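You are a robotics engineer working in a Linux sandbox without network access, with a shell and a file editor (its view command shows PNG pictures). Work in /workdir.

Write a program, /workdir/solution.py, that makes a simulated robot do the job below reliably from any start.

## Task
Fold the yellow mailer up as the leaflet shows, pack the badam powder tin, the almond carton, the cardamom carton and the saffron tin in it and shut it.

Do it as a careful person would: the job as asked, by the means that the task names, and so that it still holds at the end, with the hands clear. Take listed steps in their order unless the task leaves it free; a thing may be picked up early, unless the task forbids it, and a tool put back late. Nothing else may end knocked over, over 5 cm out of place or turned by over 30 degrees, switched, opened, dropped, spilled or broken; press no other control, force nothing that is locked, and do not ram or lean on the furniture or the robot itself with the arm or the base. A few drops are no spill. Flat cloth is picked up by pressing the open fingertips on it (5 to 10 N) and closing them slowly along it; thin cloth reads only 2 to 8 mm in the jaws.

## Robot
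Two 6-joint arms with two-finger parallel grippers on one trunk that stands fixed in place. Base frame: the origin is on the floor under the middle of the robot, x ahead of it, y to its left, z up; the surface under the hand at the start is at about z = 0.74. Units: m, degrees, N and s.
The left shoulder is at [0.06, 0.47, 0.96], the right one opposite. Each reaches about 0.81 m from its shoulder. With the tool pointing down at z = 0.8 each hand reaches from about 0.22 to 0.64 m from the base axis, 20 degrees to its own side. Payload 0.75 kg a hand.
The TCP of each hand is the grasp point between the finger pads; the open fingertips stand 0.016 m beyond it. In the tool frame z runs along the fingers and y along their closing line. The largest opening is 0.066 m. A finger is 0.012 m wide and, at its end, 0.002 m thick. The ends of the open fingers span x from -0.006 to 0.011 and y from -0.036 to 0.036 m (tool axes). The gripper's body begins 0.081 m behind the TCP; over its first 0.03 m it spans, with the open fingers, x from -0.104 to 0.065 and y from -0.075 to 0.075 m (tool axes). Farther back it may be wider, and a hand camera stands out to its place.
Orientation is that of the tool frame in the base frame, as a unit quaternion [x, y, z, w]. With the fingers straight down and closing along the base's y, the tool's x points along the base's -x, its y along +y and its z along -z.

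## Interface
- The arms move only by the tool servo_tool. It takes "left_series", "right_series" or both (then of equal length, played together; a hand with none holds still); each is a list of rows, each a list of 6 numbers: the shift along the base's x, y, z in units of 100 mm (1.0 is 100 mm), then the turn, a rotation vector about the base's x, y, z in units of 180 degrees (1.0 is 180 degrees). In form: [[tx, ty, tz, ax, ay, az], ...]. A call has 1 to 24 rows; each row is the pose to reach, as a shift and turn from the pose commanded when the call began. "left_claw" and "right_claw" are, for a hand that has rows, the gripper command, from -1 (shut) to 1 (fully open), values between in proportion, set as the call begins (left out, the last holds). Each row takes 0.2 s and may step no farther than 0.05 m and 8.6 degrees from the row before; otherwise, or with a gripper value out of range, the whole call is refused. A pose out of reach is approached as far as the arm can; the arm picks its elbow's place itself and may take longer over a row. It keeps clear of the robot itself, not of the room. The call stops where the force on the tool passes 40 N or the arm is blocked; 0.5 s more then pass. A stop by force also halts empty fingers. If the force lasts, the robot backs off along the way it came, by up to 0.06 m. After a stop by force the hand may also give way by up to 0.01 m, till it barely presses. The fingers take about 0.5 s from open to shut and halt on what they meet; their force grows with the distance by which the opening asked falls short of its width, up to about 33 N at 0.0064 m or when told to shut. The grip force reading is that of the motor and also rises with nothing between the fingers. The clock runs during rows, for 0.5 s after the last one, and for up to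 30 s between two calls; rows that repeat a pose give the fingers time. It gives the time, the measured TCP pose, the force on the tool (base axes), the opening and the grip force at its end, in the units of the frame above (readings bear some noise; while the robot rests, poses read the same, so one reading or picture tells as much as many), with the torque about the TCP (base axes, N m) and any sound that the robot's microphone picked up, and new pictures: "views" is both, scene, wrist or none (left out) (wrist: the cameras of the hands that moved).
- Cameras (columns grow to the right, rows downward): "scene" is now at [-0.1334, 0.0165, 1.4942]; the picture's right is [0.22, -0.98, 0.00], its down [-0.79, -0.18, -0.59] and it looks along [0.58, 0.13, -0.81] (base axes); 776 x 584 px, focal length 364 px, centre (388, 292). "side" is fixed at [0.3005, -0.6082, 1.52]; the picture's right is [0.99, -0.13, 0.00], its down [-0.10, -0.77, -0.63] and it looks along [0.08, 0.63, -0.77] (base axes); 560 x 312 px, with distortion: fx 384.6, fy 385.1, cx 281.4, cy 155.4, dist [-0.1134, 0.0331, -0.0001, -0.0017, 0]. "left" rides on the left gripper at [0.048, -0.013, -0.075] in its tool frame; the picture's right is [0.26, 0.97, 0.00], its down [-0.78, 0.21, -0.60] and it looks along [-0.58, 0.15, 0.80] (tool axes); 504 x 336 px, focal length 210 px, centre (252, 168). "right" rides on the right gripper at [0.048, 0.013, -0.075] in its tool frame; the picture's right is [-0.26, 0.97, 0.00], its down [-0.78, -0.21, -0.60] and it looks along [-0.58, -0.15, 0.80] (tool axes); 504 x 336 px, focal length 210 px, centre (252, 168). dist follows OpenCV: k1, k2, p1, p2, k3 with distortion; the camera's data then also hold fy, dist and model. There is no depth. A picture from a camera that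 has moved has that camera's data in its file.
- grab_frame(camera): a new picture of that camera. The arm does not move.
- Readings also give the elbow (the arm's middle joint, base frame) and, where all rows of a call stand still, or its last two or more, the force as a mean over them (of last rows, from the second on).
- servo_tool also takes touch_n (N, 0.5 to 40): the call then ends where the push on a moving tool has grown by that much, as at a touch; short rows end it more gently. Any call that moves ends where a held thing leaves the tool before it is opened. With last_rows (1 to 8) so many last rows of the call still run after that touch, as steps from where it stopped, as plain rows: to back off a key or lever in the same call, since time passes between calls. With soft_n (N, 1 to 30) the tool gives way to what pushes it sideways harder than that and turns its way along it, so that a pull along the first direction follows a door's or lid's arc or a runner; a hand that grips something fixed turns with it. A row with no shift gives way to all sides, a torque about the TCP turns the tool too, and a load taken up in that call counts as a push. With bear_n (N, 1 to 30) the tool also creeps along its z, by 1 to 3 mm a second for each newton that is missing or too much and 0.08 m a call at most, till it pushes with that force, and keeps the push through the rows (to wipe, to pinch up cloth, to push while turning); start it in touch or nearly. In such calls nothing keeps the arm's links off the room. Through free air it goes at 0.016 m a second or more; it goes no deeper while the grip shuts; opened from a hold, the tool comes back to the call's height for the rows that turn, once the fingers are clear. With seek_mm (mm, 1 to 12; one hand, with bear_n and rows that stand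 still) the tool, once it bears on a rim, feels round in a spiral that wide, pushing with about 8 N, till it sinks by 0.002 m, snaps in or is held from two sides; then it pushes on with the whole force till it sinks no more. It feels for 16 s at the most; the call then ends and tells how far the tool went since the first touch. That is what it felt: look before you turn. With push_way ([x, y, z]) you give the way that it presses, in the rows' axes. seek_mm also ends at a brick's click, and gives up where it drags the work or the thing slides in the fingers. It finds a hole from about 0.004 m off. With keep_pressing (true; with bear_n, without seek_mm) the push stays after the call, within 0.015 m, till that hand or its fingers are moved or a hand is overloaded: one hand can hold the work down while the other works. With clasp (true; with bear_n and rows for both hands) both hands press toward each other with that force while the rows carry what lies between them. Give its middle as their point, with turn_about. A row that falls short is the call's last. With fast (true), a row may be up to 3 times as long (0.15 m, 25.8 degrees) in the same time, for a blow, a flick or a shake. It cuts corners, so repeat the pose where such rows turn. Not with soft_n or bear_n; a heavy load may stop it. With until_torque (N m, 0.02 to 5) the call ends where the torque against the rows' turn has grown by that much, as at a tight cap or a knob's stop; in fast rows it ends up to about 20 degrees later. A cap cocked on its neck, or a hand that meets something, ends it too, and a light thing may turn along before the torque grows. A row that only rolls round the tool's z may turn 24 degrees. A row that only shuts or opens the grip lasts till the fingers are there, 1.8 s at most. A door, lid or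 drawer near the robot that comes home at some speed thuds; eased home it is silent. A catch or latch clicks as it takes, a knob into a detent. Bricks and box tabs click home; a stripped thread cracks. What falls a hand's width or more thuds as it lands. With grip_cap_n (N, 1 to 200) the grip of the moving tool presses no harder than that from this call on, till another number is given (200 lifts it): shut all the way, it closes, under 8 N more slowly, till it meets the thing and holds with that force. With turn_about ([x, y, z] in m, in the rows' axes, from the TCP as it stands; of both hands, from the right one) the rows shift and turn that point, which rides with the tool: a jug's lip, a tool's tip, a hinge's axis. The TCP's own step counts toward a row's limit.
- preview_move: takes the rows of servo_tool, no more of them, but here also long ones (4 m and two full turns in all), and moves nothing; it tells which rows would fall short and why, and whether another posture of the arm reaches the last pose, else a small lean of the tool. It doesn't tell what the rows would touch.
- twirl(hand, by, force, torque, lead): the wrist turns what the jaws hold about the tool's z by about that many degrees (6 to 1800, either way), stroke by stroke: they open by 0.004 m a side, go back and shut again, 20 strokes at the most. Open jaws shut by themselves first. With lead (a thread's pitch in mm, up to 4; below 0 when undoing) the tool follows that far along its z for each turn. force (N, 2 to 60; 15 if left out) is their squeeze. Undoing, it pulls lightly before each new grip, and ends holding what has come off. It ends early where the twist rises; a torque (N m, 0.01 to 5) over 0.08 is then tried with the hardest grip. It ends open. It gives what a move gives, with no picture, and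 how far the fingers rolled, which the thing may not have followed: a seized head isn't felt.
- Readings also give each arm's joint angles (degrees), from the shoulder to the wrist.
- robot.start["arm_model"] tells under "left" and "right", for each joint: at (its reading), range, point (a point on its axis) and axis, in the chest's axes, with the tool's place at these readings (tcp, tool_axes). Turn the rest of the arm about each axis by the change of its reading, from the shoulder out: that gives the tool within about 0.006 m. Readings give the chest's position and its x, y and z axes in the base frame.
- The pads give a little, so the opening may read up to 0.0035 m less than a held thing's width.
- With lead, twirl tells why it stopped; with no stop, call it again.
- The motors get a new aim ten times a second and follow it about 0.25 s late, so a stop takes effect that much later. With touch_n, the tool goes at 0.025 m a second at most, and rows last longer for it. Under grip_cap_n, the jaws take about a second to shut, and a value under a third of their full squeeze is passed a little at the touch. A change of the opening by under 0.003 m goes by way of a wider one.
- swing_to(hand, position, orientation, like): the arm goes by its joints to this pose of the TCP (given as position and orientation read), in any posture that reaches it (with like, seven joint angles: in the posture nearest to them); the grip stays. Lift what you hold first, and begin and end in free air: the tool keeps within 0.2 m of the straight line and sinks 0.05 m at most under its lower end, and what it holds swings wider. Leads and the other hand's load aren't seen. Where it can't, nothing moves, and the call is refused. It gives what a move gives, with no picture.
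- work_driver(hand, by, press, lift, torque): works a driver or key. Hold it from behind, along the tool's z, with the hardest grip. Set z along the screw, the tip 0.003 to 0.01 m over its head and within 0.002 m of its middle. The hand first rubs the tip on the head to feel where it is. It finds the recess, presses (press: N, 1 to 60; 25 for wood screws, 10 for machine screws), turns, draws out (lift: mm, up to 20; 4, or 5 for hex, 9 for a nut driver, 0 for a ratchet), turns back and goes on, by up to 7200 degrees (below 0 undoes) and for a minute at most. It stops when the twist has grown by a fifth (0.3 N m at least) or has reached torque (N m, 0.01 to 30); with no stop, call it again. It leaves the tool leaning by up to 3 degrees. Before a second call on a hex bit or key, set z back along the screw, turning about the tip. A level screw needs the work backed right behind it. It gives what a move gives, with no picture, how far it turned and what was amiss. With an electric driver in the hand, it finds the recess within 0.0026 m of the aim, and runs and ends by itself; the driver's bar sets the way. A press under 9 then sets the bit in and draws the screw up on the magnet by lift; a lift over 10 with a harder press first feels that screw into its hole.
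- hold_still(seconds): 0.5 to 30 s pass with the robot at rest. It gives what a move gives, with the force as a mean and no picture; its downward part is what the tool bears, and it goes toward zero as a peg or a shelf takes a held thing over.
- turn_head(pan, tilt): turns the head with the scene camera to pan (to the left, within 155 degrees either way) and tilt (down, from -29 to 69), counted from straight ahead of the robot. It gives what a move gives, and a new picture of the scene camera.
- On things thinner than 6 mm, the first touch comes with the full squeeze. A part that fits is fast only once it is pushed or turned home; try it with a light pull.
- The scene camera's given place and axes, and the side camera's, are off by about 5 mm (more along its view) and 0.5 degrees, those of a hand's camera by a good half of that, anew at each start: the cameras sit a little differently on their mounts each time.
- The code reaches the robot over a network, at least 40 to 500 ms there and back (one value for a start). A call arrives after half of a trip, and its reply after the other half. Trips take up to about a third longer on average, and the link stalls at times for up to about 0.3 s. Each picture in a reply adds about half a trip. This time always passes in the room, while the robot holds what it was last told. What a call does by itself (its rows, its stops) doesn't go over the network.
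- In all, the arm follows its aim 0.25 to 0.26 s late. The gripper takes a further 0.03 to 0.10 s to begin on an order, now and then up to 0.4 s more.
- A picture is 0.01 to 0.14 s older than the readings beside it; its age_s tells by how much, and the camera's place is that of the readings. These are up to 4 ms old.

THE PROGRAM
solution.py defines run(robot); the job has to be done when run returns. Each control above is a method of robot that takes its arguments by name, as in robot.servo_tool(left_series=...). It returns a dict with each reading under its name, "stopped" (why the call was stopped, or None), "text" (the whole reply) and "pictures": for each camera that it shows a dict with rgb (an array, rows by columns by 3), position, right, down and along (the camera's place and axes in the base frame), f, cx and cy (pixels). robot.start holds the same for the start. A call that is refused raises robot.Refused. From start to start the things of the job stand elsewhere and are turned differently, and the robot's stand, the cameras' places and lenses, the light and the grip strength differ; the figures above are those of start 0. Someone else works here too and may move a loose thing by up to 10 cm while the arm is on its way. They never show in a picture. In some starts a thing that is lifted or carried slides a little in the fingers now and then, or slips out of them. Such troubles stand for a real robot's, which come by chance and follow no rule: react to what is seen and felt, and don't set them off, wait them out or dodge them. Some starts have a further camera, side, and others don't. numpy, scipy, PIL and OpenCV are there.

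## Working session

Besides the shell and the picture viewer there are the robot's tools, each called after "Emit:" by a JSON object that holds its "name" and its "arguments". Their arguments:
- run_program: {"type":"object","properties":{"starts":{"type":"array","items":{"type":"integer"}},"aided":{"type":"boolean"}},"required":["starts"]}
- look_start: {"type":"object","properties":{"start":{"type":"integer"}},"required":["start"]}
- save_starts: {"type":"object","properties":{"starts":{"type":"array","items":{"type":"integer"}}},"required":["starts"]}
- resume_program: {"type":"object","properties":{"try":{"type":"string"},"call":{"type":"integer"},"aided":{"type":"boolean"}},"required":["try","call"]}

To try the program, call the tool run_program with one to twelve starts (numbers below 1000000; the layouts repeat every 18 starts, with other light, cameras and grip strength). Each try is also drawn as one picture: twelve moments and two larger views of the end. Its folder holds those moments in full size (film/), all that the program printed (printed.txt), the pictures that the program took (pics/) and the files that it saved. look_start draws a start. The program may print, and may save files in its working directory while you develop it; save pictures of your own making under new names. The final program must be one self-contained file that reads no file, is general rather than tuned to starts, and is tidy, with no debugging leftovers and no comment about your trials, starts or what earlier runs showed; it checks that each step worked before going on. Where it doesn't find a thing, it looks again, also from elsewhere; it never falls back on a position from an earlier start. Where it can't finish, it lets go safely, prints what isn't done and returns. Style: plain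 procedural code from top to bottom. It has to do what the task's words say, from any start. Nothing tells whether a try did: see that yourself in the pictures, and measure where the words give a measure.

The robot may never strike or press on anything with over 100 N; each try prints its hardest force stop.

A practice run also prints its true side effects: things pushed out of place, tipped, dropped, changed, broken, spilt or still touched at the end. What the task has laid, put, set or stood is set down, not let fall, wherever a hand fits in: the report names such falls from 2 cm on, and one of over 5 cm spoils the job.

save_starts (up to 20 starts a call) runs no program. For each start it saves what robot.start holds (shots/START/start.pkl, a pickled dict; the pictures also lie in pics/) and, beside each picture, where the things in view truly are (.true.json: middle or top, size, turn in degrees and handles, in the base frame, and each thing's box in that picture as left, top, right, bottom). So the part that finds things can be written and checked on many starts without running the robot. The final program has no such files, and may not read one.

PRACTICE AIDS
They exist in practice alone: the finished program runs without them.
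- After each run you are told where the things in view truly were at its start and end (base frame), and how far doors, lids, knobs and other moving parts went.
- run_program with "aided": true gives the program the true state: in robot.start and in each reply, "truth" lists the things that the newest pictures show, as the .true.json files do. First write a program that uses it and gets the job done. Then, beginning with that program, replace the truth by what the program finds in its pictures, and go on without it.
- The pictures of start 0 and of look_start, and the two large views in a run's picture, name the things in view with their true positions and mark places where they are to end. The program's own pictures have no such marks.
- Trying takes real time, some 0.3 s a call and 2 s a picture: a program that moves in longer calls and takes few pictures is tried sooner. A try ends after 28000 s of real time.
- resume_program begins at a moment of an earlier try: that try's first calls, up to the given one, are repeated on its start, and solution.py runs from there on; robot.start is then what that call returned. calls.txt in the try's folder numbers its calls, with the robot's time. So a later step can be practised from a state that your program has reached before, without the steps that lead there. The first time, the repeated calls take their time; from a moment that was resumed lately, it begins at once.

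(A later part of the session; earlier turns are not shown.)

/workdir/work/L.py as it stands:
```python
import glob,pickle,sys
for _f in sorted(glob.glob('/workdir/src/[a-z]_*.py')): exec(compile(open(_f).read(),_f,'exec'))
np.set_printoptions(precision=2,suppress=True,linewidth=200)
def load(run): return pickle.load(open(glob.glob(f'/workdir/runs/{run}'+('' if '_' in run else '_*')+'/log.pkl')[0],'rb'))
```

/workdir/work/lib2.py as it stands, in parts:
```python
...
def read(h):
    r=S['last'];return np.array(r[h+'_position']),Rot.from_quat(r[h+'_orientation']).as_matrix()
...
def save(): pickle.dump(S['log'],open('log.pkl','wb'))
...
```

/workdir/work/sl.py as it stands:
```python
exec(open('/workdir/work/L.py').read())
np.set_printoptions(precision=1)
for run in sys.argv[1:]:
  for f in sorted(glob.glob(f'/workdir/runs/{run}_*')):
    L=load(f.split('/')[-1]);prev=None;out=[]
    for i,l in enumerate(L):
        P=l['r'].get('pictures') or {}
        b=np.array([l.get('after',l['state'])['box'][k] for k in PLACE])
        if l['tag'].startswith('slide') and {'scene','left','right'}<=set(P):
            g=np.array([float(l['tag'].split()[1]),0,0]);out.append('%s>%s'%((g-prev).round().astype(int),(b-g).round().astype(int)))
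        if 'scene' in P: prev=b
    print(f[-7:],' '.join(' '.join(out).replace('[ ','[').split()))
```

Emit:
{"name": "run_program", "arguments": {"starts": [109,110,112,115,116,117], "aided": true}}

```text
start 109: the program ran to its end; ended at 517 s after 214 calls; force stops 1, the hardest at 40 N; side effects: none; picture: runs/072_start109/film.png
truly, at the start (base frame, m): yellow mailer middle [0.33, -0.029, 0.741], turned -90.0 degrees; badam powder tin middle [0.447, 0.238, 0.753], turned -17.0 degrees; yellow mailer inside top [0.334, -0.029, 0.743], turned -90.0 degrees; almond carton middle [0.295, 0.334, 0.75], turned -36.0 degrees; cardamom carton middle [0.445, -0.321, 0.749], turned 63.0 degrees; saffron tin middle [0.508, -0.227, 0.748], turned -90.0 degrees; yellow mailer left outer wall middle [0.331, 0.111, 0.741], turned to 0.0 degrees (shut 90.0, open 0.0); yellow mailer left wall top middle [0.331, 0.146, 0.741], turned to 0.0 degrees (shut 90.0, open 0.0); yellow mailer left inner wall middle [0.331, 0.18, 0.741], turned to 0.0 degrees (shut 90.0, open 0.0); yellow mailer left back ear middle [0.428, 0.105, 0.741], turned to 0.0 degrees (shut 90.0, open 0.0); yellow mailer right outer wall middle [0.33, -0.169, 0.741], turned to 0.0 degrees (shut 90.0, open 0.0); yellow mailer left front ear middle [0.234, 0.106, 0.741], turned to -0.0 degrees (shut 90.0, open 0.0); yellow mailer right wall top middle [0.33, -0.204, 0.741], turned to 0.0 degrees (shut 90.0, open 0.0); yellow mailer right front ear middle [0.233, -0.164, 0.741], turned to -0.0 degrees (shut 90.0, open 0.0); yellow mailer right inner wall middle [0.33, -0.238, 0.741], turned to 0.0 degrees (shut 90.0, open 0.0); yellow mailer right back ear middle [0.427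, -0.164, 0.741], turned to 0.0 degrees (shut 90.0, open 0.0)
truly, at the end (base frame, m): yellow mailer middle [0.37, 0.002, 0.742], turned -84.0 degrees; badam powder tin middle [0.51, 0.288, 0.753], turned -18.0 degrees; yellow mailer inside top [0.374, 0.003, 0.743], turned -84.0 degrees; almond carton middle [0.295, 0.334, 0.75], turned -36.0 degrees; cardamom carton middle [0.445, -0.333, 0.749], turned 0.0 degrees; saffron tin middle [0.541, -0.271, 0.748], turned -90.0 degrees; yellow mailer right inner wall middle [0.39, -0.206, 0.742], turned to -0.0 degrees (shut 90.0, open 0.0); yellow mailer left inner wall middle [0.35, 0.21, 0.742], turned to 0.6 degrees (shut 90.0, open 0.0); yellow mailer right wall top middle [0.387, -0.172, 0.742], turned to 0.8 degrees (shut 90.0, open 0.0); yellow mailer left wall top middle [0.353, 0.176, 0.742], turned to -0.7 degrees (shut 90.0, open 0.0); yellow mailer right front ear middle [0.303, -0.139, 0.769], turned to -13.3 degrees (shut 90.0, open 0.0); yellow mailer left front ear middle [0.28, 0.129, 0.77], turned to -6.7 degrees (shut 90.0, open 0.0); yellow mailer right outer wall middle [0.383, -0.137, 0.742], turned to 0.0 degrees (shut 90.0, open 0.0); yellow mailer left outer wall middle [0.356, 0.141, 0.742], turned to 0.1 degrees (shut 90.0, open 0.0); yellow mailer right back ear middle [0.47, -0.124, 0.763], turned to 4.7 degrees (shut 90.0, open 0.0); yellow mailer left back ear middle [0.446, 0.145, 0.761], turned to 0.1 degrees (shut 90.0, open 0.0)
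truly, parts that move: yellow mailer left outer wall turns from 90 (shut) to 0 (open) degrees: 0 at the start, 0 to 0.1 on the way, 0.1 at the end; yellow mailer left wall top turns from 90 (shut) to 0 (open) degrees: 0 at the start, -0.9 to 0.2 on the way, -0.7 at the end; yellow mailer left inner wall turns from 90 (shut) to 0 (open) degrees: 0 at the start, 0 to 0.8 on the way, 0.6 at the end; yellow mailer left back ear turns from 90 (shut) to 0 (open) degrees: 0 at the start, 0 to 0.1 on the way, 0.1 at the end; yellow mailer right outer wall turns from 90 (shut) to 0 (open) degrees: 0 at the start, 0 to 0.6 on the way, 0 at the end; yellow mailer left front ear turns from 90 (shut) to 0 (open) degrees: -0 at the start, -28.2 to 44.4 on the way, -6.7 at the end; yellow mailer right wall top turns from 90 (shut) to 0 (open) degrees: 0 at the start, 0 to 1.3 on the way, 0.8 at the end; yellow mailer right front ear turns from 90 (shut) to 0 (open) degrees: -0 at the start, -27.9 to -0 on the way, -13.3 at the end

start 110: the program ran to its end; ended at 876 s after 312 calls; force stops 2, the hardest at 47 N; side effects: none; picture: runs/072_start110/film.png
truly, at the start (base frame, m): yellow mailer middle [0.313, 0.024, 0.741], turned -116.0 degrees; badam powder tin middle [0.323, 0.341, 0.753], turned 56.0 degrees; yellow mailer inside top [0.316, 0.023, 0.743], turned -116.0 degrees; almond carton middle [0.505, 0.246, 0.75], turned -76.0 degrees; cardamom carton middle [0.485, -0.278, 0.749], turned -93.0 degrees; saffron tin middle [0.407, -0.273, 0.748], turned -165.0 degrees; yellow mailer right lid wing middle [0.437, -0.17, 0.741], turned to 0.0 degrees (shut 90.0, open 0.0); yellow mailer right back ear middle [0.341, -0.139, 0.741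], turned to 0.0 degrees (shut 90.0, open 0.0); yellow mailer left wall top middle [0.389, 0.182, 0.741], turned to 0.0 degrees (shut 90.0, open 0.0); yellow mailer left outer wall middle [0.374, 0.15, 0.741], turned to 0.0 degrees (shut 90.0, open 0.0); yellow mailer left inner wall middle [0.404, 0.213, 0.741], turned to 0.0 degrees (shut 90.0, open 0.0); yellow mailer left front ear middle [0.285, 0.188, 0.741], turned to -0.0 degrees (shut 90.0, open 0.0); yellow mailer left back ear middle [0.459, 0.103, 0.741], turned to 0.0 degrees (shut 90.0, open 0.0); yellow mailer lid middle [0.488, -0.061, 0.741], turned to -0.0 degrees (shut 90.0, open 0.0); yellow mailer back wall middle [0.401, -0.019, 0.741], turned to -0.0 degrees (shut 90.0, open 0.0); yellow mailer right outer wall middle [0.252, -0.102, 0.741], turned to 0.0 degrees (shut 90.0, open 0.0)
truly, at the end (base frame, m): yellow mailer middle [0.431, 0.004, 0.741], turned -86.0 degrees; badam powder tin middle [0.323, 0.341, 0.753], turned 56.0 degrees; yellow mailer inside top [0.435, 0.005, 0.743], turned -86.0 degrees; almond carton middle [0.508, 0.295, 0.75], turned 2.0 degrees; cardamom carton middle [0.497, -0.289, 0.749], turned -91.0 degrees; saffron tin middle [0.354, -0.273, 0.748], turned -165.0 degrees; yellow mailer left wall top middle [0.419, 0.154, 0.792], turned to 37.4 degrees (shut 90.0, open 0.0); yellow mailer left inner wall middle [0.421, 0.126, 0.809], turned to 67.9 degrees (shut 90.0, open 0.0); yellow mailer left lid wing middle [0.503, 0.131, 0.87], turned to 0.1 degrees (shut 90.0, open 0.0); yellow mailer right lid wing middle [0.522, -0.11, 0.87], turned to -1.1 degrees (shut 90.0, open 0.0); yellow mailer right inner wall middle [0.446, -0.204, 0.743], turned to 0.3 degrees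 (shut 90.0, open 0.0); yellow mailer right front ear middle [0.399, -0.115, 0.773], turned to 67.2 degrees (shut 90.0, open 0.0); yellow mailer right wall top middle [0.444, -0.17, 0.742], turned to 0.7 degrees (shut 90.0, open 0.0); yellow mailer left outer wall middle [0.421, 0.133, 0.765], turned to 48.8 degrees (shut 90.0, open 0.0); yellow mailer right back ear middle [0.483, -0.111, 0.775], turned to 61.7 degrees (shut 90.0, open 0.0); yellow mailer left back ear middle [0.463, 0.117, 0.775], turned to 81.2 degrees (shut 90.0, open 0.0)
truly, parts that move: yellow mailer right lid wing turns from 90 (shut) to 0 (open) degrees: 0 at the start, -6.3 to 0.3 on the way, -1.1 at the end; yellow mailer right back ear turns from 90 (shut) to 0 (open) degrees: 0 at the start, -7.1 to 129.9 on the way, 61.7 at the end; yellow mailer left wall top turns from 90 (shut) to 0 (open) degrees: 0 at the start, -0.9 to 72 on the way, 37.4 at the end; yellow mailer left outer wall turns from 90 (shut) to 0 (open) degrees: 0 at the start, -2.1 to 93.9 on the way, 48.8 at the end; yellow mailer left inner wall turns from 90 (shut) to 0 (open) degrees: 0 at the start, 0 to 115 on the way, 67.9 at the end; yellow mailer left front ear turns from 90 (shut) to 0 (open) degrees: -0 at the start, -41 to 141.6 on the way, 84 at the end; yellow mailer left back ear turns from 90 (shut) to 0 (open) degrees: 0 at the start, -14.2 to 133 on the way, 81.2 at the end; yellow mailer lid turns from 90 (shut) to 0 (open) degrees: -0 at the start, -0.6 to 3.2 on the way, -0.1 at the end

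start 112: the program ran to its end; ended at 815 s after 296 calls; force stops 2, the hardest at 51 N; side effects: none; picture: runs/072_start112/film.png
truly, at the start (base frame, m): yellow mailer middle [0.303, 0.01, 0.741], turned -88.0 degrees; badam powder tin middle [0.39, 0.343, 0.753], turned -42.0 degrees; yellow mailer inside top [0.307, 0.011, 0.743], turned -88.0 degrees; almond carton middle [0.543, 0.243, 0.75], turned 58.0 degrees; cardamom carton middle [0.411, -0.322, 0.749], turned 91.0 degrees; saffron tin middle [0.254, -0.285, 0.748], turned 116.0 degrees; yellow mailer left back ear middle [0.394, 0.149, 0.741], turned to 0.0 degrees (shut 90.0, open 0.0); yellow mailer left outer wall middle [0.298, 0.15, 0.741], turned to 0.0 degrees (shut 90.0, open 0.0); yellow mailer left wall top middle [0.296, 0.185, 0.741], turned to 0.0 degrees (shut 90.0, open 0.0); yellow mailer left inner wall middle [0.295, 0.22, 0.741], turned to 0.0 degrees (shut 90.0, open 0.0); yellow mailer left lid wing middle [0.494, 0.138, 0.741], turned to 0.0 degrees (shut 90.0, open 0.0); yellow mailer right outer wall middle [0.308, -0.129, 0.741], turned to 0.0 degrees (shut 90.0, open 0.0); yellow mailer right wall top middle [0.309, -0.164, 0.741], turned to 0.0 degrees (shut 90.0, open 0.0); yellow mailer back wall middle [0.401, 0.014, 0.741], turned to -0.0 degrees (shut 90.0, open 0.0); yellow mailer right inner wall middle [0.31, -0.199, 0.741], turned to 0.0 degrees (shut 90.0, open 0.0); yellow mailer right back ear middle [0.404, -0.121, 0.741], turned to 0.0 degrees (shut 90.0, open 0.0)
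truly, at the end (base frame, m): yellow mailer middle [0.438, -0.007, 0.741], turned -91.0 degrees; badam powder tin middle [0.39, 0.343, 0.753], turned -42.0 degrees; yellow mailer inside top [0.442, -0.007, 0.743], turned -91.0 degrees; almond carton middle [0.546, 0.27, 0.75], turned 133.0 degrees; cardamom carton middle [0.41, -0.331, 0.749], turned -1.0 degrees; saffron tin middle [0.254, -0.285, 0.748], turned 116.0 degrees; yellow mailer left wall top middle [0.44, 0.142, 0.793], turned to 35.3 degrees (shut 90.0, open 0.0); yellow mailer left inner wall middle [0.44, 0.114, 0.809], turned to 70.8 degrees (shut 90.0, open 0.0); yellow mailer right lid wing middle [0.527, -0.129, 0.869], turned to -0.4 degrees (shut 90.0, open 0.0); yellow mailer left lid wing middle [0.531, 0.112, 0.869], turned to 0.1 degrees (shut 90.0, open 0.0); yellow mailer right inner wall middle [0.434, -0.216, 0.742], turned to 0.3 degrees (shut 90.0, open 0.0); yellow mailer right wall top middle [0.434, -0.182, 0.742], turned to 0.6 degrees (shut 90.0, open 0.0); yellow mailer right front ear middle [0.391, -0.123, 0.776], turned to 67.4 degrees (shut 90.0, open 0.0); yellow mailer left outer wall middle [0.44, 0.122, 0.766], turned to 50.0 degrees (shut 90.0, open 0.0); yellow mailer right back ear middle [0.481, -0.126, 0.776], turned to 62.9 degrees (shut 90.0, open 0.0); yellow mailer left front ear middle [0.398, 0.102, 0.776], turned to 82.7 degrees (shut 90.0, open 0.0)
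truly, parts that move: yellow mailer left back ear turns from 90 (shut) to 0 (open) degrees: 0 at the start, -17.7 to 132.5 on the way, 78.4 at the end; yellow mailer left outer wall turns from 90 (shut) to 0 (open) degrees: 0 at the start, -2.1 to 93.1 on the way, 50 at the end; yellow mailer left wall top turns from 90 (shut) to 0 (open) degrees: 0 at the start, -0.7 to 70.1 on the way, 35.3 at the end; yellow mailer left inner wall turns from 90 (shut) to 0 (open) degrees: 0 at the start, 0 to 118.7 on the way, 70.8 at the end; yellow mailer left lid wing turns from 90 (shut) to 0 (open) degrees: 0 at the start, 0 to 0.1 on the way, 0.1 at the end; yellow mailer right outer wall turns from 90 (shut) to 0 (open) degrees: 0 at the start, -0.8 to 7.9 on the way, 0.2 at the end; yellow mailer right wall top turns from 90 (shut) to 0 (open) degrees: 0 at the start, 0 to 1.2 on the way, 0.6 at the end; yellow mailer back wall turns from 90 (shut) to 0 (open) degrees: -0 at the start, -0 to 100.3 on the way, 85.3 at the end

start 115: the program ran to its end; ended at 815 s after 276 calls; force stops 2, the hardest at 49 N; side effects: none; picture: runs/072_start115/film.png
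truly, at the start (base frame, m): yellow mailer middle [0.313, -0.042, 0.741], turned -104.0 degrees; badam powder tin middle [0.368, 0.327, 0.753], turned 16.0 degrees; yellow mailer inside top [0.317, -0.043, 0.743], turned -104.0 degrees; almond carton middle [0.535, 0.247, 0.75], turned -34.0 degrees; cardamom carton middle [0.494, -0.319, 0.749], turned -54.0 degrees; saffron tin middle [0.28, -0.326, 0.748], turned 71.0 degrees; yellow mailer right back ear middle [0.375, -0.196, 0.741], turned to 0.0 degrees (shut 90.0, open 0.0); yellow mailer right wall top middle [0.271, -0.211, 0.741], turned to 0.0 degrees (shut 90.0, open 0.0); yellow mailer right outer wall middle [0.279, -0.178, 0.741], turned to 0.0 degrees (shut 90.0, open 0.0); yellow mailer right inner wall middle [0.263, -0.245, 0.741], turned to 0.0 degrees (shut 90.0, open 0.0); yellow mailer right lid wing middle [0.474, -0.206, 0.741], turned to 0.0 degrees (shut 90.0, open 0.0); yellow mailer back wall middle [0.408, -0.065, 0.741], turned to -0.0 degrees (shut 90.0, open 0.0); yellow mailer left front ear middle [0.252, 0.112, 0.741], turned to -0.0 degrees (shut 90.0, open 0.0); yellow mailer left outer wall middle [0.347, 0.094, 0.741], turned to 0.0 degrees (shut 90.0, open 0.0); yellow mailer left wall top middle [0.355, 0.128, 0.741], turned to 0.0 degrees (shut 90.0, open 0.0); yellow mailer lid middle [0.502, -0.089, 0.741], turned to -0.0 degrees (shut 90.0, open 0.0)
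truly, at the end (base frame, m): yellow mailer middle [0.428, -0.001, 0.741], turned -85.0 degrees; badam powder tin middle [0.368, 0.327, 0.753], turned 16.0 degrees; yellow mailer inside top [0.432, 0.0, 0.743], turned -85.0 degrees; almond carton middle [0.519, 0.276, 0.75], turned -42.0 degrees; cardamom carton middle [0.494, -0.319, 0.749], turned -54.0 degrees; saffron tin middle [0.28, -0.326, 0.748], turned 71.0 degrees; yellow mailer right lid wing middle [0.518, -0.114, 0.87], turned to -0.5 degrees (shut 90.0, open 0.0); yellow mailer left wall top middle [0.414, 0.15, 0.791], turned to 33.8 degrees (shut 90.0, open 0.0); yellow mailer left inner wall middle [0.417, 0.124, 0.809], turned to 70.3 degrees (shut 90.0, open 0.0); yellow mailer left lid wing middle [0.496, 0.126, 0.87], turned to 0.1 degrees (shut 90.0, open 0.0); yellow mailer right inner wall middle [0.447, -0.209, 0.743], turned to 0.4 degrees (shut 90.0, open 0.0); yellow mailer right front ear middle [0.398, -0.12, 0.774], turned to 68.3 degrees (shut 90.0, open 0.0); yellow mailer right wall top middle [0.444, -0.175, 0.742], turned to 0.6 degrees (shut 90.0, open 0.0); yellow mailer right back ear middle [0.482, -0.115, 0.774], turned to 63.0 degrees (shut 90.0, open 0.0); yellow mailer left outer wall middle [0.416, 0.129, 0.765], turned to 47.1 degrees (shut 90.0, open 0.0); yellow mailer right outer wall middle [0.441, -0.14, 0.742], turned to 0.4 degrees (shut 90.0, open 0.0)
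truly, parts that move: yellow mailer right back ear turns from 90 (shut) to 0 (open) degrees: 0 at the start, -7.5 to 132.3 on the way, 63 at the end; yellow mailer right wall top turns from 90 (shut) to 0 (open) degrees: 0 at the start, 0 to 1.2 on the way, 0.6 at the end; yellow mailer right outer wall turns from 90 (shut) to 0 (open) degrees: 0 at the start, -0.8 to 6.7 on the way, 0.4 at the end; yellow mailer right inner wall turns from 90 (shut) to 0 (open) degrees: 0 at the start, 0 to 0.5 on the way, 0.4 at the end; yellow mailer right lid wing turns from 90 (shut) to 0 (open) degrees: 0 at the start, -6 to 0.4 on the way, -0.5 at the end; yellow mailer back wall turns from 90 (shut) to 0 (open) degrees: -0 at the start, -0 to 101 on the way, 90.1 at the end; yellow mailer left front ear turns from 90 (shut) to 0 (open) degrees: -0 at the start, -45.7 to 144 on the way, 85.5 at the end; yellow mailer left outer wall turns from 90 (shut) to 0 (open) degrees: 0 at the start, -2.8 to 92.9 on the way, 47.1 at the end

start 116: the program ran to its end; ended at 855 s after 289 calls; force stops 2, the hardest at 40 N; side effects: none; picture: runs/072_start116/film.png
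truly, at the start (base frame, m): yellow mailer middle [0.35, 0.03, 0.741], turned -64.0 degrees; badam powder tin middle [0.306, 0.319, 0.753], turned -25.0 degrees; yellow mailer inside top [0.353, 0.032, 0.743], turned -64.0 degrees; almond carton middle [0.435, 0.316, 0.75], turned -34.0 degrees; cardamom carton middle [0.294, -0.233, 0.749], turned 90.0 degrees; saffron tin middle [0.635, -0.343, 0.748], turned -105.0 degrees; yellow mailer right front ear middle [0.321, -0.134, 0.741], turned to -0.0 degrees (shut 90.0, open 0.0); yellow mailer left back ear middle [0.378, 0.193, 0.741], turned to 0.0 degrees (shut 90.0, open 0.0); yellow mailer right outer wall middle [0.411, -0.096, 0.741], turned to 0.0 degrees (shut 90.0, open 0.0); yellow mailer right wall top middle [0.426, -0.128, 0.741], turned to 0.0 degrees (shut 90.0, open 0.0); yellow mailer left outer wall middle [0.289, 0.156, 0.741], turned to 0.0 degrees (shut 90.0, open 0.0); yellow mailer front wall middle [0.262, -0.013, 0.741], turned to 0.0 degrees (shut 90.0, open 0.0); yellow mailer right inner wall middle [0.441, -0.158, 0.741], turned to 0.0 degrees (shut 90.0, open 0.0); yellow mailer left wall top middle [0.274, 0.187, 0.741], turned to 0.0 degrees (shut 90.0, open 0.0); yellow mailer back wall middle [0.438, 0.073, 0.741], turned to -0.0 degrees (shut 90.0, open 0.0); yellow mailer left lid wing middle [0.474, 0.224, 0.741], turned to 0.0 degrees (shut 90.0, open 0.0)
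truly, at the end (base frame, m): yellow mailer middle [0.438, -0.007, 0.741], turned -90.0 degrees; badam powder tin middle [0.306, 0.319, 0.753], turned -25.0 degrees; yellow mailer inside top [0.442, -0.007, 0.743], turned -90.0 degrees; almond carton middle [0.432, 0.327, 0.75], turned -2.0 degrees; cardamom carton middle [0.307, -0.288, 0.749], turned -180.0 degrees; saffron tin middle [0.635, -0.343, 0.748], turned -105.0 degrees; yellow mailer left wall top middle [0.437, 0.143, 0.793], turned to 35.6 degrees (shut 90.0, open 0.0); yellow mailer left inner wall middle [0.437, 0.115, 0.809], turned to 70.2 degrees (shut 90.0, open 0.0); yellow mailer right lid wing middle [0.526, -0.127, 0.869], turned to -0.7 degrees (shut 90.0, open 0.0); yellow mailer left lid wing middle [0.524, 0.114, 0.869], turned to 0.1 degrees (shut 90.0, open 0.0); yellow mailer right inner wall middle [0.439, -0.216, 0.743], turned to 0.4 degrees (shut 90.0, open 0.0); yellow mailer left outer wall middle [0.437, 0.122, 0.765], turned to 49.0 degrees (shut 90.0, open 0.0); yellow mailer right wall top middle [0.439, -0.182, 0.742], turned to 0.7 degrees (shut 90.0, open 0.0); yellow mailer right front ear middle [0.395, -0.123, 0.776], turned to 68.0 degrees (shut 90.0, open 0.0); yellow mailer right back ear middle [0.483, -0.125, 0.776], turned to 63.5 degrees (shut 90.0, open 0.0); yellow mailer left front ear middle [0.395, 0.101, 0.776], turned to 83.0 degrees (shut 90.0, open 0.0)
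truly, parts that move: yellow mailer right front ear turns from 90 (shut) to 0 (open) degrees: -0 at the start, -41.6 to 142.4 on the way, 68 at the end; yellow mailer left back ear turns from 90 (shut) to 0 (open) degrees: 0 at the start, -19.3 to 133.2 on the way, 79.4 at the end; yellow mailer right outer wall turns from 90 (shut) to 0 (open) degrees: 0 at the start, -1 to 3 on the way, 0.2 at the end; yellow mailer right wall top turns from 90 (shut) to 0 (open) degrees: 0 at the start, 0 to 1.3 on the way, 0.7 at the end; yellow mailer left outer wall turns from 90 (shut) to 0 (open) degrees: 0 at the start, -2.5 to 93.1 on the way, 49 at the end; yellow mailer front wall turns from 90 (shut) to 0 (open) degrees: 0 at the start, 0 to 150.2 on the way, 86.8 at the end; yellow mailer right inner wall turns from 90 (shut) to 0 (open) degrees: 0 at the start, 0 to 0.4 on the way, 0.4 at the end; yellow mailer left wall top turns from 90 (shut) to 0 (open) degrees: 0 at the start, -0.7 to 69.7 on the way, 35.6 at the end

start 117: the program ran to its end; ended at 1261 s after 419 calls; force stops 0; side effects: none; picture: runs/072_start117/film.png
truly, at the start (base frame, m): yellow mailer middle [0.303, -0.085, 0.741], turned -73.0 degrees; badam powder tin middle [0.275, 0.242, 0.753], turned 80.0 degrees; yellow mailer inside top [0.307, -0.084, 0.743], turned -73.0 degrees; almond carton middle [0.499, 0.194, 0.75], turned 113.0 degrees; cardamom carton middle [0.51, -0.418, 0.749], turned 3.0 degrees; saffron tin middle [0.336, -0.393, 0.748], turned -109.0 degrees; yellow mailer right inner wall middle [0.366, -0.285, 0.741], turned to 0.0 degrees (shut 90.0, open 0.0); yellow mailer right wall top middle [0.355, -0.252, 0.741], turned to 0.0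 degrees (shut 90.0, open 0.0); yellow mailer right outer wall middle [0.345, -0.219, 0.741], turned to 0.0 degrees (shut 90.0, open 0.0); yellow mailer right front ear middle [0.251, -0.243, 0.741], turned to -0.0 degrees (shut 90.0, open 0.0); yellow mailer right back ear middle [0.436, -0.185, 0.741], turned to 0.0 degrees (shut 90.0, open 0.0); yellow mailer left back ear middle [0.355, 0.072, 0.741], turned to 0.0 degrees (shut 90.0, open 0.0); yellow mailer left outer wall middle [0.261, 0.048, 0.741], turned to 0.0 degrees (shut 90.0, open 0.0); yellow mailer back wall middle [0.397, -0.056, 0.741], turned to -0.0 degrees (shut 90.0, open 0.0); yellow mailer left wall top middle [0.25, 0.082, 0.741], turned to 0.0 degrees (shut 90.0, open 0.0); yellow mailer left lid wing middle [0.454, 0.089, 0.741], turned to 0.0 degrees (shut 90.0, open 0.0)
truly, at the end (base frame, m): yellow mailer middle [0.436, 0.012, 0.741], turned -88.0 degrees; badam powder tin middle [0.463, 0.009, 0.756], turned 22.0 degrees; yellow mailer inside top [0.44, 0.012, 0.743], turned -88.0 degrees; almond carton middle [0.438, 0.076, 0.753], turned 175.0 degrees; cardamom carton middle [0.51, -0.418, 0.749], turned 3.0 degrees; saffron tin middle [0.336, -0.393, 0.748], turned -109.0 degrees; yellow mailer right wall top middle [0.439, -0.093, 0.804], turned to 94.0 degrees (shut 90.0, open 0.0); yellow mailer left wall top middle [0.433, 0.117, 0.805], turned to 87.4 degrees (shut 90.0, open 0.0); yellow mailer right outer wall middle [0.439, -0.096, 0.773], turned to 89.6 degrees (shut 90.0, open 0.0); yellow mailer left outer wall middle [0.433, 0.121, 0.773], turned to 89.6 degrees (shut 90.0, open 0.0); yellow mailer right front ear middle [0.4, -0.094, 0.774], turned to 89.6 degrees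 (shut 90.0, open 0.0); yellow mailer right lid wing middle [0.439, -0.086, 0.779], turned to 88.4 degrees (shut 90.0, open 0.0); yellow mailer left lid wing middle [0.433, 0.109, 0.779], turned to 89.0 degrees (shut 90.0, open 0.0); yellow mailer right inner wall middle [0.439, -0.09, 0.773], turned to 86.0 degrees (shut 90.0, open 0.0); yellow mailer left front ear middle [0.394, 0.116, 0.774], turned to 89.5 degrees (shut 90.0, open 0.0); yellow mailer left inner wall middle [0.433, 0.113, 0.774], turned to 91.9 degrees (shut 90.0, open 0.0)
truly, parts that move: yellow mailer right inner wall turns from 90 (shut) to 0 (open) degrees: 0 at the start, -0.7 to 110.3 on the way, 86 at the end; yellow mailer right wall top turns from 90 (shut) to 0 (open) degrees: 0 at the start, -1.2 to 98.5 on the way, 94 at the end; yellow mailer right outer wall turns from 90 (shut) to 0 (open) degrees: 0 at the start, -5.2 to 90.4 on the way, 89.6 at the end; yellow mailer right front ear turns from 90 (shut) to 0 (open) degrees: -0 at the start, -37.7 to 140.8 on the way, 89.6 at the end; yellow mailer right back ear turns from 90 (shut) to 0 (open) degrees: 0 at the start, -7.7 to 134.1 on the way, 89.6 at the end; yellow mailer left back ear turns from 90 (shut) to 0 (open) degrees: 0 at the start, -18.4 to 130.7 on the way, 89.6 at the end; yellow mailer left outer wall turns from 90 (shut) to 0 (open) degrees: 0 at the start, -2.1 to 92.8 on the way, 89.6 at the end; yellow mailer back wall turns from 90 (shut) to 0 (open) degrees: -0 at the start, -0 to 100.5 on the way, 90.6 at the end
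```

```bash
cd /workdir; for s in 110 117; do echo == $s; sed -n '/MARK.*left wall/,/MARK.*right outer/p' runs/072_start$s/out.txt | cut -c1-150 | grep -v "left the tool"| head -22; done; echo == 109;  sed -n '/ under/,$p' runs/072_start109/out.txt | cut -c1-170 | head -40
```

```text
== 110
MARK 237 left wall
239 on ears bw:76 fw:81 | r off 0 1 3 F19 w65.1 
240 ears held bw:81 fw:89 | r off 0 1 0 F23 w43.1 
242 level lbe:94 lfe:90 liw:16 low:90 lwt:68 | l off 3 2 3 F15 w53.5 
244 41 liw:53 lwt:70 | l off 2 -1 5 F14 w40.6 
245 37 lbe:92 liw:74 lwt:68 | l off 3 -1 4 F8 w37.3 
246 28 liw:89 lwt:67 | l off 3 -1 2 F9 w28.2 
249 20 lbe:89 liw:100 rbe:74 rfe:79 y:4 | l off 0 1 -1 F7 w20.3 
253 tab v101.9 z3.2 g2 liw:114 x:436 | l off -1 1 -2 F13 w9.2 
254 tab v101.9 z3.2 g3  | l off 0 1 -1 F10 w9.5 
255 tab v101.9 z3.2 g3  | l off -1 1 -1 F11 w9.6 
256 tab v101.9 z3.2 g2  | l off -1 1 -1 F9 w9.5 
257 tab v101.9 z3.2 g2 rbe:72 | l off -1 1 0 F12 w9.5 
258 tab v101.9 z3.3 g3 lwt:65 | l off 1 1 2 F15 w9.4 
259 tab v101.8 z3.3 g3  | l off 3 2 3 F12 w9.4 
266 LOOK q0.79 e[-0.4  0.4  0.3] lwt 76/38,liw 75/68; lbe:81 lfe:87 liw:68 low:50 lwt:38 rbe:67 rfe:71 x:432 y:8 yaw:1 
266 the left wall sprang open  
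274 LOOK q0.77 e[-0.3  0.4  0.3] lfe 75/87,lwt 76/38,liw 75/68;  
MARK 274 left wall
276 on ears  | r off -1 1 -1 F16 w65.3 
277 ears held fw:92 | r off -1 0 -3 F19 w45.0 
279 level lbe:96 lfe:89 liw:73 low:58 lwt:44 | l off 2 -3 8 F19 w54.1 
== 117
MARK 224 left wall
226 on ears x:432 | r off -1 3 2 F19 w65.3 
227 ears held bw:82 fw:90 rfe:81 | r off -1 2 -1 F24 w44.4 
229 level lbe:91 lfe:90 liw:26 low:90 lwt:58 | l off 3 1 3 F17 w53.9 
231 41 liw:45 lwt:77 | l off 2 -1 5 F16 w40.8 
232 37 liw:65 | l off 2 -2 5 F9 w37.3 
234 28 liw:79 low:88 rfe:83 | l off 2 -1 3 F9 w27.4 
235 20 liw:86 lwt:80 | l off 0 -1 -1 F20 w23.2 
239 tab v101.8 z1.9 g4 liw:103 lwt:78 rbe:77 rfe:78 y:9 | l off -1 1 -3 F10 w9.6 
240 tab v101.8 z1.9 g4  | l off -1 1 1 F11 w9.6 
241 tab v101.8 z1.9 g2 rfe:76 | l off 0 1 1 F8 w9.7 
242 tab v101.9 z1.9 g3  | l off 0 1 1 F7 w9.8 
243 tab v101.9 z1.9 g3  | l off 0 1 1 F8 w9.7 
244 tab v101.9 z1.9 g2  | l off 0 1 4 F18 w9.3 
245 tab v101.6 z2.0 g2  | l off 2 1 6 F18 w9.7 
252 LOOK q0.80 e[ 0.  -0.7  0.1] lfe 94/90,lwt 90/76,liw 90/103; lwt:76 rbe:75 
255 heard click, click
255 tab v100.6 z0.8 g20 bw:84 liw:93 low:90 lwt:86 | l off 1 -1 0 F25 w0.5 
258 LOOK q0.61 e[ 1.4  0.2 -0. ] ; liw:91 lwt:88 
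MARK 258 right outer wall
== 109
140 under x:432 y:2 | l off -2 0 -1 F15 w24.3 
141 90 fw:77 x:434 | l off -8 1 -9 F14 w25.0 
143 over fw:144 lfe:-21 rfe:-20 x:436 | l off -7 -7 7 F24 w25.3 
146 front fw:87 lfe:-7 rfe:-13 
147 LOOK q0.89 e[-0.5 -0.1 -0.2] ;  
MARK 147 slide 366
151 slid fw:77 x:391 yaw:5 | l off 12 12 0 F23 w0.0 | r off 8 -8 -1 F17 w0.0 
154 LOOK q0.95 e[-0.6 -0.7 -0. ] ;  
MARK 154 slide 366
158 slid x:378 | l off 10 8 0 F18 w0.1 | r off 5 -6 -1 F13 w0.2 
161 LOOK q0.94 e[ 0.  -0.5 -0.1] ;  
MARK 161 slide 366
165 slid x:373 | l off 8 6 0 F16 w0.0 | r off 4 -5 -1 F15 w0.1 
168 LOOK q0.94 e[-0.2 -0.7  0.1] ; y:4 
MARK 168 slide 366
172 slid x:371 | l off -1 6 0 F30 w0.0 | r off 7 -5 -1 F18 w0.0 
175 LOOK q0.95 e[-0.4 -0.6 -0.2] ; y:2 
MARK 175 slide 366
179 slid  | l off 2 3 0 F24 w0.1 | r off 5 -7 -1 F17 w0.3 
182 LOOK q0.95 e[-0.1 -0.6 -0. ] ;  
MARK 182 back wall
184 the right hand cannot reach [ 589. -173.  895.  -23.   77. -124.    0.  
192 LOOK q0.95 e[ 0.1 -0.1  0.1] ;  
MARK 192 back wall
194 the right hand cannot reach [ 584. -173.  895.  -22.   75. -118.    0.  
195 STOP stopped in row 2 (left hand): the force on the tool passed its limit at 40 N (the readings
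204 LOOK q0.94 e[-0.4 -0.3  0. ] ;  
MARK 204 back wall
206 the right hand cannot reach [ 584. -172.  895.  -22.   75. -118.    0.  
214 LOOK q0.95 e[-0.  -0.1 -0.2] ;  
ERR back wall
```

```bash
cd /workdir && python3 work/sl.py 072; for s in 110 112 115 116 117; do grep -h -E " over | front fw| back " runs/072_start$s/out.txt | head -2| cut -c1-110 | tr '\n' ' '; echo; done; grep -h -A2 "MARK.*slide 366" runs/072_start11[02]/out.txt | grep slid | cut -c1-120;  sed -n '/MARK.*pack almond/,$p' runs/072_start117/out.txt | cut -c1-150 | grep -v "^[0-9]* \(almo\|card\|bada\|saff\)" | head -60
```

```text
tart109 [3 25 0]>[2 -3 0] [94 4 -1]>[0 2 0] [-75 -6 1]>[28 5 5] [-28 -5 -5]>[16 6 5] [-16 -6 -5]>[11 7 6] [-11 -7 -6]>[10 5 5] [-10 -5 -5]>[9 5 5]
tart110 [25 -17 25]>[3 2 0] [92 2 1]>[0 -2 0] [-73 2 1]>[28 -1 -1] [-28 1 1]>[15 -1 0] [-15 1 0]>[9 -1 1] [63 4 1]>[-1 -1 -1]
tart112 [43 -11 -3]>[1 2 0] [97 -3 0]>[-3 -1 -1] [-68 1 1]>[30 0 -1] [-30 0 1]>[14 0 -1] [-14 0 1]>[6 0 0] [65 1 1]>[-2 0 0]
tart115 [24 42 14]>[1 -2 0] [95 5 1]>[1 -2 0] [-73 2 2]>[18 2 1] [-18 -2 -1]>[6 2 1] [64 0 -1]>[-1 1 1]
tart116 [-9 -36 -26]>[3 0 2] [92 3 -2]>[-3 -1 0] [-70 0 1]>[19 -1 -2] [-19 1 2]>[7 -2 -2] [64 4 3]>[-3 -1 -1]
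tart117 [31 93 -17]>[-1 -6 2] [97 8 -2]>[-1 -1 0] [-72 0 1]>[18 -1 -1] [-18 1 1]>[8 -1 -1] [63 2 1]>[-2 0 0]
MARK 66 right back ear MARK 75 back wall 
MARK 51 right back ear MARK 60 back wall 
MARK 39 right back ear MARK 48 back wall 
MARK 53 right back ear MARK 62 back wall 
MARK 60 right back ear MARK 69 back wall 
MARK 128 slide 366
132 slid fw:82 x:395 y:5 | l off 12 11 0 F18 w0.1 | r off 10 -14 -2 F34 w0.0 
MARK 135 slide 366
139 slid x:381 | l off 9 7 1 F18 w0.0 | r off 10 -10 -1 F26 w0.0 
MARK 142 slide 366
146 slid x:375 | l off 4 2 1 F17 w0.0 | r off 4 -6 -1 F24 w0.0 
MARK 113 slide 366
117 slid fw:82 x:404 | l off 10 15 -2 F31 w0.3 | r off 9 -13 -2 F31 w0.0 
MARK 120 slide 366
124 slid x:389 | l off 10 11 -2 F13 w0.0 | r off 6 -9 -1 F24 w0.0 
MARK 127 slide 366
131 slid x:380 | l off -2 4 -1 F32 w0.0 | r off 3 -5 0 F12 w0.1 
MARK 307 pack almond carton
314 picked  | l off 2 -1 1 F6 w45.5 
320 set  | l off -1 0 0 F5 w45.5 
327 LOOK q0.69 e[ 0.4 -0.1  0.1] rwt 90/95,riw 90/85;  
MARK 328 pack badam powder tin
336 picked  | l off 0 0 0 F9 w54.5 
342 set  | l off 1 -2 2 F5 w54.5 
346 LOOK q0.69 e[0.6 0.1 0.1] rwt 90/95,riw 90/85;  
alm [-0. 72. 13.] y-6 t0 car [  63. -422.    9.] y2 t0 bad [23.  4. 16.] y21 t0 saf [-111. -393.    8.] y70 t0
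348 LOOK q0.70 e[0.5 0.1 0.1] rwt 90/95,riw 90/85;  
MARK 348 tuck flap
354 flap  | l off 1 -1 1 F6 w1.8 
356 folded l:2 tf:119 | l off -1 0 1 F14 w1.8 | r off 1 2 -2 F22 w0.0 
361 rest tf:65 
363 LOOK q0.58 e[0.4 0.  0. ] rwt 90/95,riw 90/85;  
MARK 363 lid
366 wings  | l off 0 -1 1 F15 w2.1 | r off 0 1 0 F17 w1.7 
369 swung llw:91 l:0 rlw:92 x:436 | l off 1 0 2 F8 w2.1 | r off 1 0 1 F5 w1.7 
373 on lid llw:86 l:40 tf:68 | l off 2 -1 6 F15 w58.0 
375 off l:43 rlw:87 | l off 1 0 0 F8 w57.9 
378 held  | r off 0 1 -1 F28 w0.0 
379 (48, 85, 38) l:50 rlw:89 tf:83 | l off -2 0 -4 F21 w58.2 
380 (53, 108, 40) llw:88 l:57 tf:101 | l off -5 -1 -4 F10 w58.1 
381 (62, 113, 40) l:65 tf:104 | l off -5 -1 -4 F10 w58.3 
382 (73, 110, 38) l:76 | l off -3 0 -6 F19 w58.3 
383 (81, 94, 19) l:83 tf:94 | l off -1 1 -5 F17 w58.0 
384 (87, 60, 9) l:88 tf:91 | l off 1 2 -5 F16 w57.9 
385 up  
387 down l:92 tf:88 | l off -1 -1 -2 F23 w0.0 
391 LOOK q0.57 e[ 0.3 -0.6 -0.1] riw 90/86;  
MARK 391 lid
394 wings  | l off 1 -1 1 F7 w0.1 | r off 0 1 0 F18 w0.0 
397 swung  | l off -2 1 -1 F13 w0.1 | r off 0 1 1 F5 w0.0 
401 on lid  | l off -2 0 -6 F7 w57.5 
403 off  | l off -2 0 -8 F4 w57.5 
406 held bw:91 | r off 0 2 -1 F29 w0.1 
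407 (48, 85, 38)  | l off -2 3 -11 F18 w57.5 
408 (53, 108, 40)  | l off -3 2 -10 F7 w57.5 
409 (62, 113, 40)  | l off -3 3 -10 F6 w57.5 
410 (73, 110, 38)  | l off -2 4 -8 F17 w57.5 
411 (81, 94, 19)  | l off -3 4 -11 F19 w57.5 
412 (87, 60, 9)  | l off 0 4 -9 F17 w57.1 
413 up  
415 down  | l off -1 0 -2 F24 w0.1 
419 LOOK q0.58 e[-0.6 -0.1 -0.4] ;  
DONE
```

```bash
cd /workdir && grep -E "^(328|347) " runs/072_start117/out.txt; for s in 110 112 115 116 117; do grep -h -E "^[0-9]+ (over|front) " runs/072_start$s/out.txt | head -2| cut -c1-110 | tr '\n' ' '; echo; done; python3 - <<'E'
exec(open('/workdir/work/L.py').read())
from PIL import Image
L={l['n']:l for l in load('072_start117')}
Image.fromarray(np.hstack([L[n]['r']['pictures']['left']['rgb'] for n in(328,347,391)])).save('work/a.png')
E
```

```text
328 almo [-1.  -0.3 -1.9] c0.86 t0.27
328 card [-57.7 474.3  81.1] c0.46 t0.08
328 bada [ 125.2 -210.    -0. ] c0.53 t-0.06
328 saff [ 75.7 467.   -0. ] c0.46 t0.11
347 almo [-0.8 -1.1 -0.9] c0.86 t0.29
347 card [-84.6 492.5  -5.9] c0.56 t0.05
347 bada [-0.2 -0.1 -0. ] c0.54 t0.12
347 saff [123.9 468.7  -0. ] c0.45 t0.11
124 over fw:147 lfe:-28 rfe:-27 x:438 | l off -10 -7 6 F27 w26.0  127 front fw:89 lfe:-18 rfe:-20  
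109 over fw:144 lfe:-20 rfe:-19 | l off -8 -11 9 F22 w24.6  112 front fw:87 lfe:-7 rfe:-13 yaw:-2  
97 over fw:147 lfe:-27 rfe:-27 x:439 | l off -9 -5 6 F29 w25.2  100 front fw:90 lfe:-23 rfe:-23  
111 over fw:147 lfe:-27 rfe:-26 x:439 | l off -8 -7 6 F29 w25.2  114 front fw:89 lfe:-19 rfe:-21  
118 over fw:146 lfe:-24 rfe:-23 x:433 yaw:0 | l off -8 -6 6 F29 w25.1  121 front fw:89 lfe:-15 rfe:-19  
```

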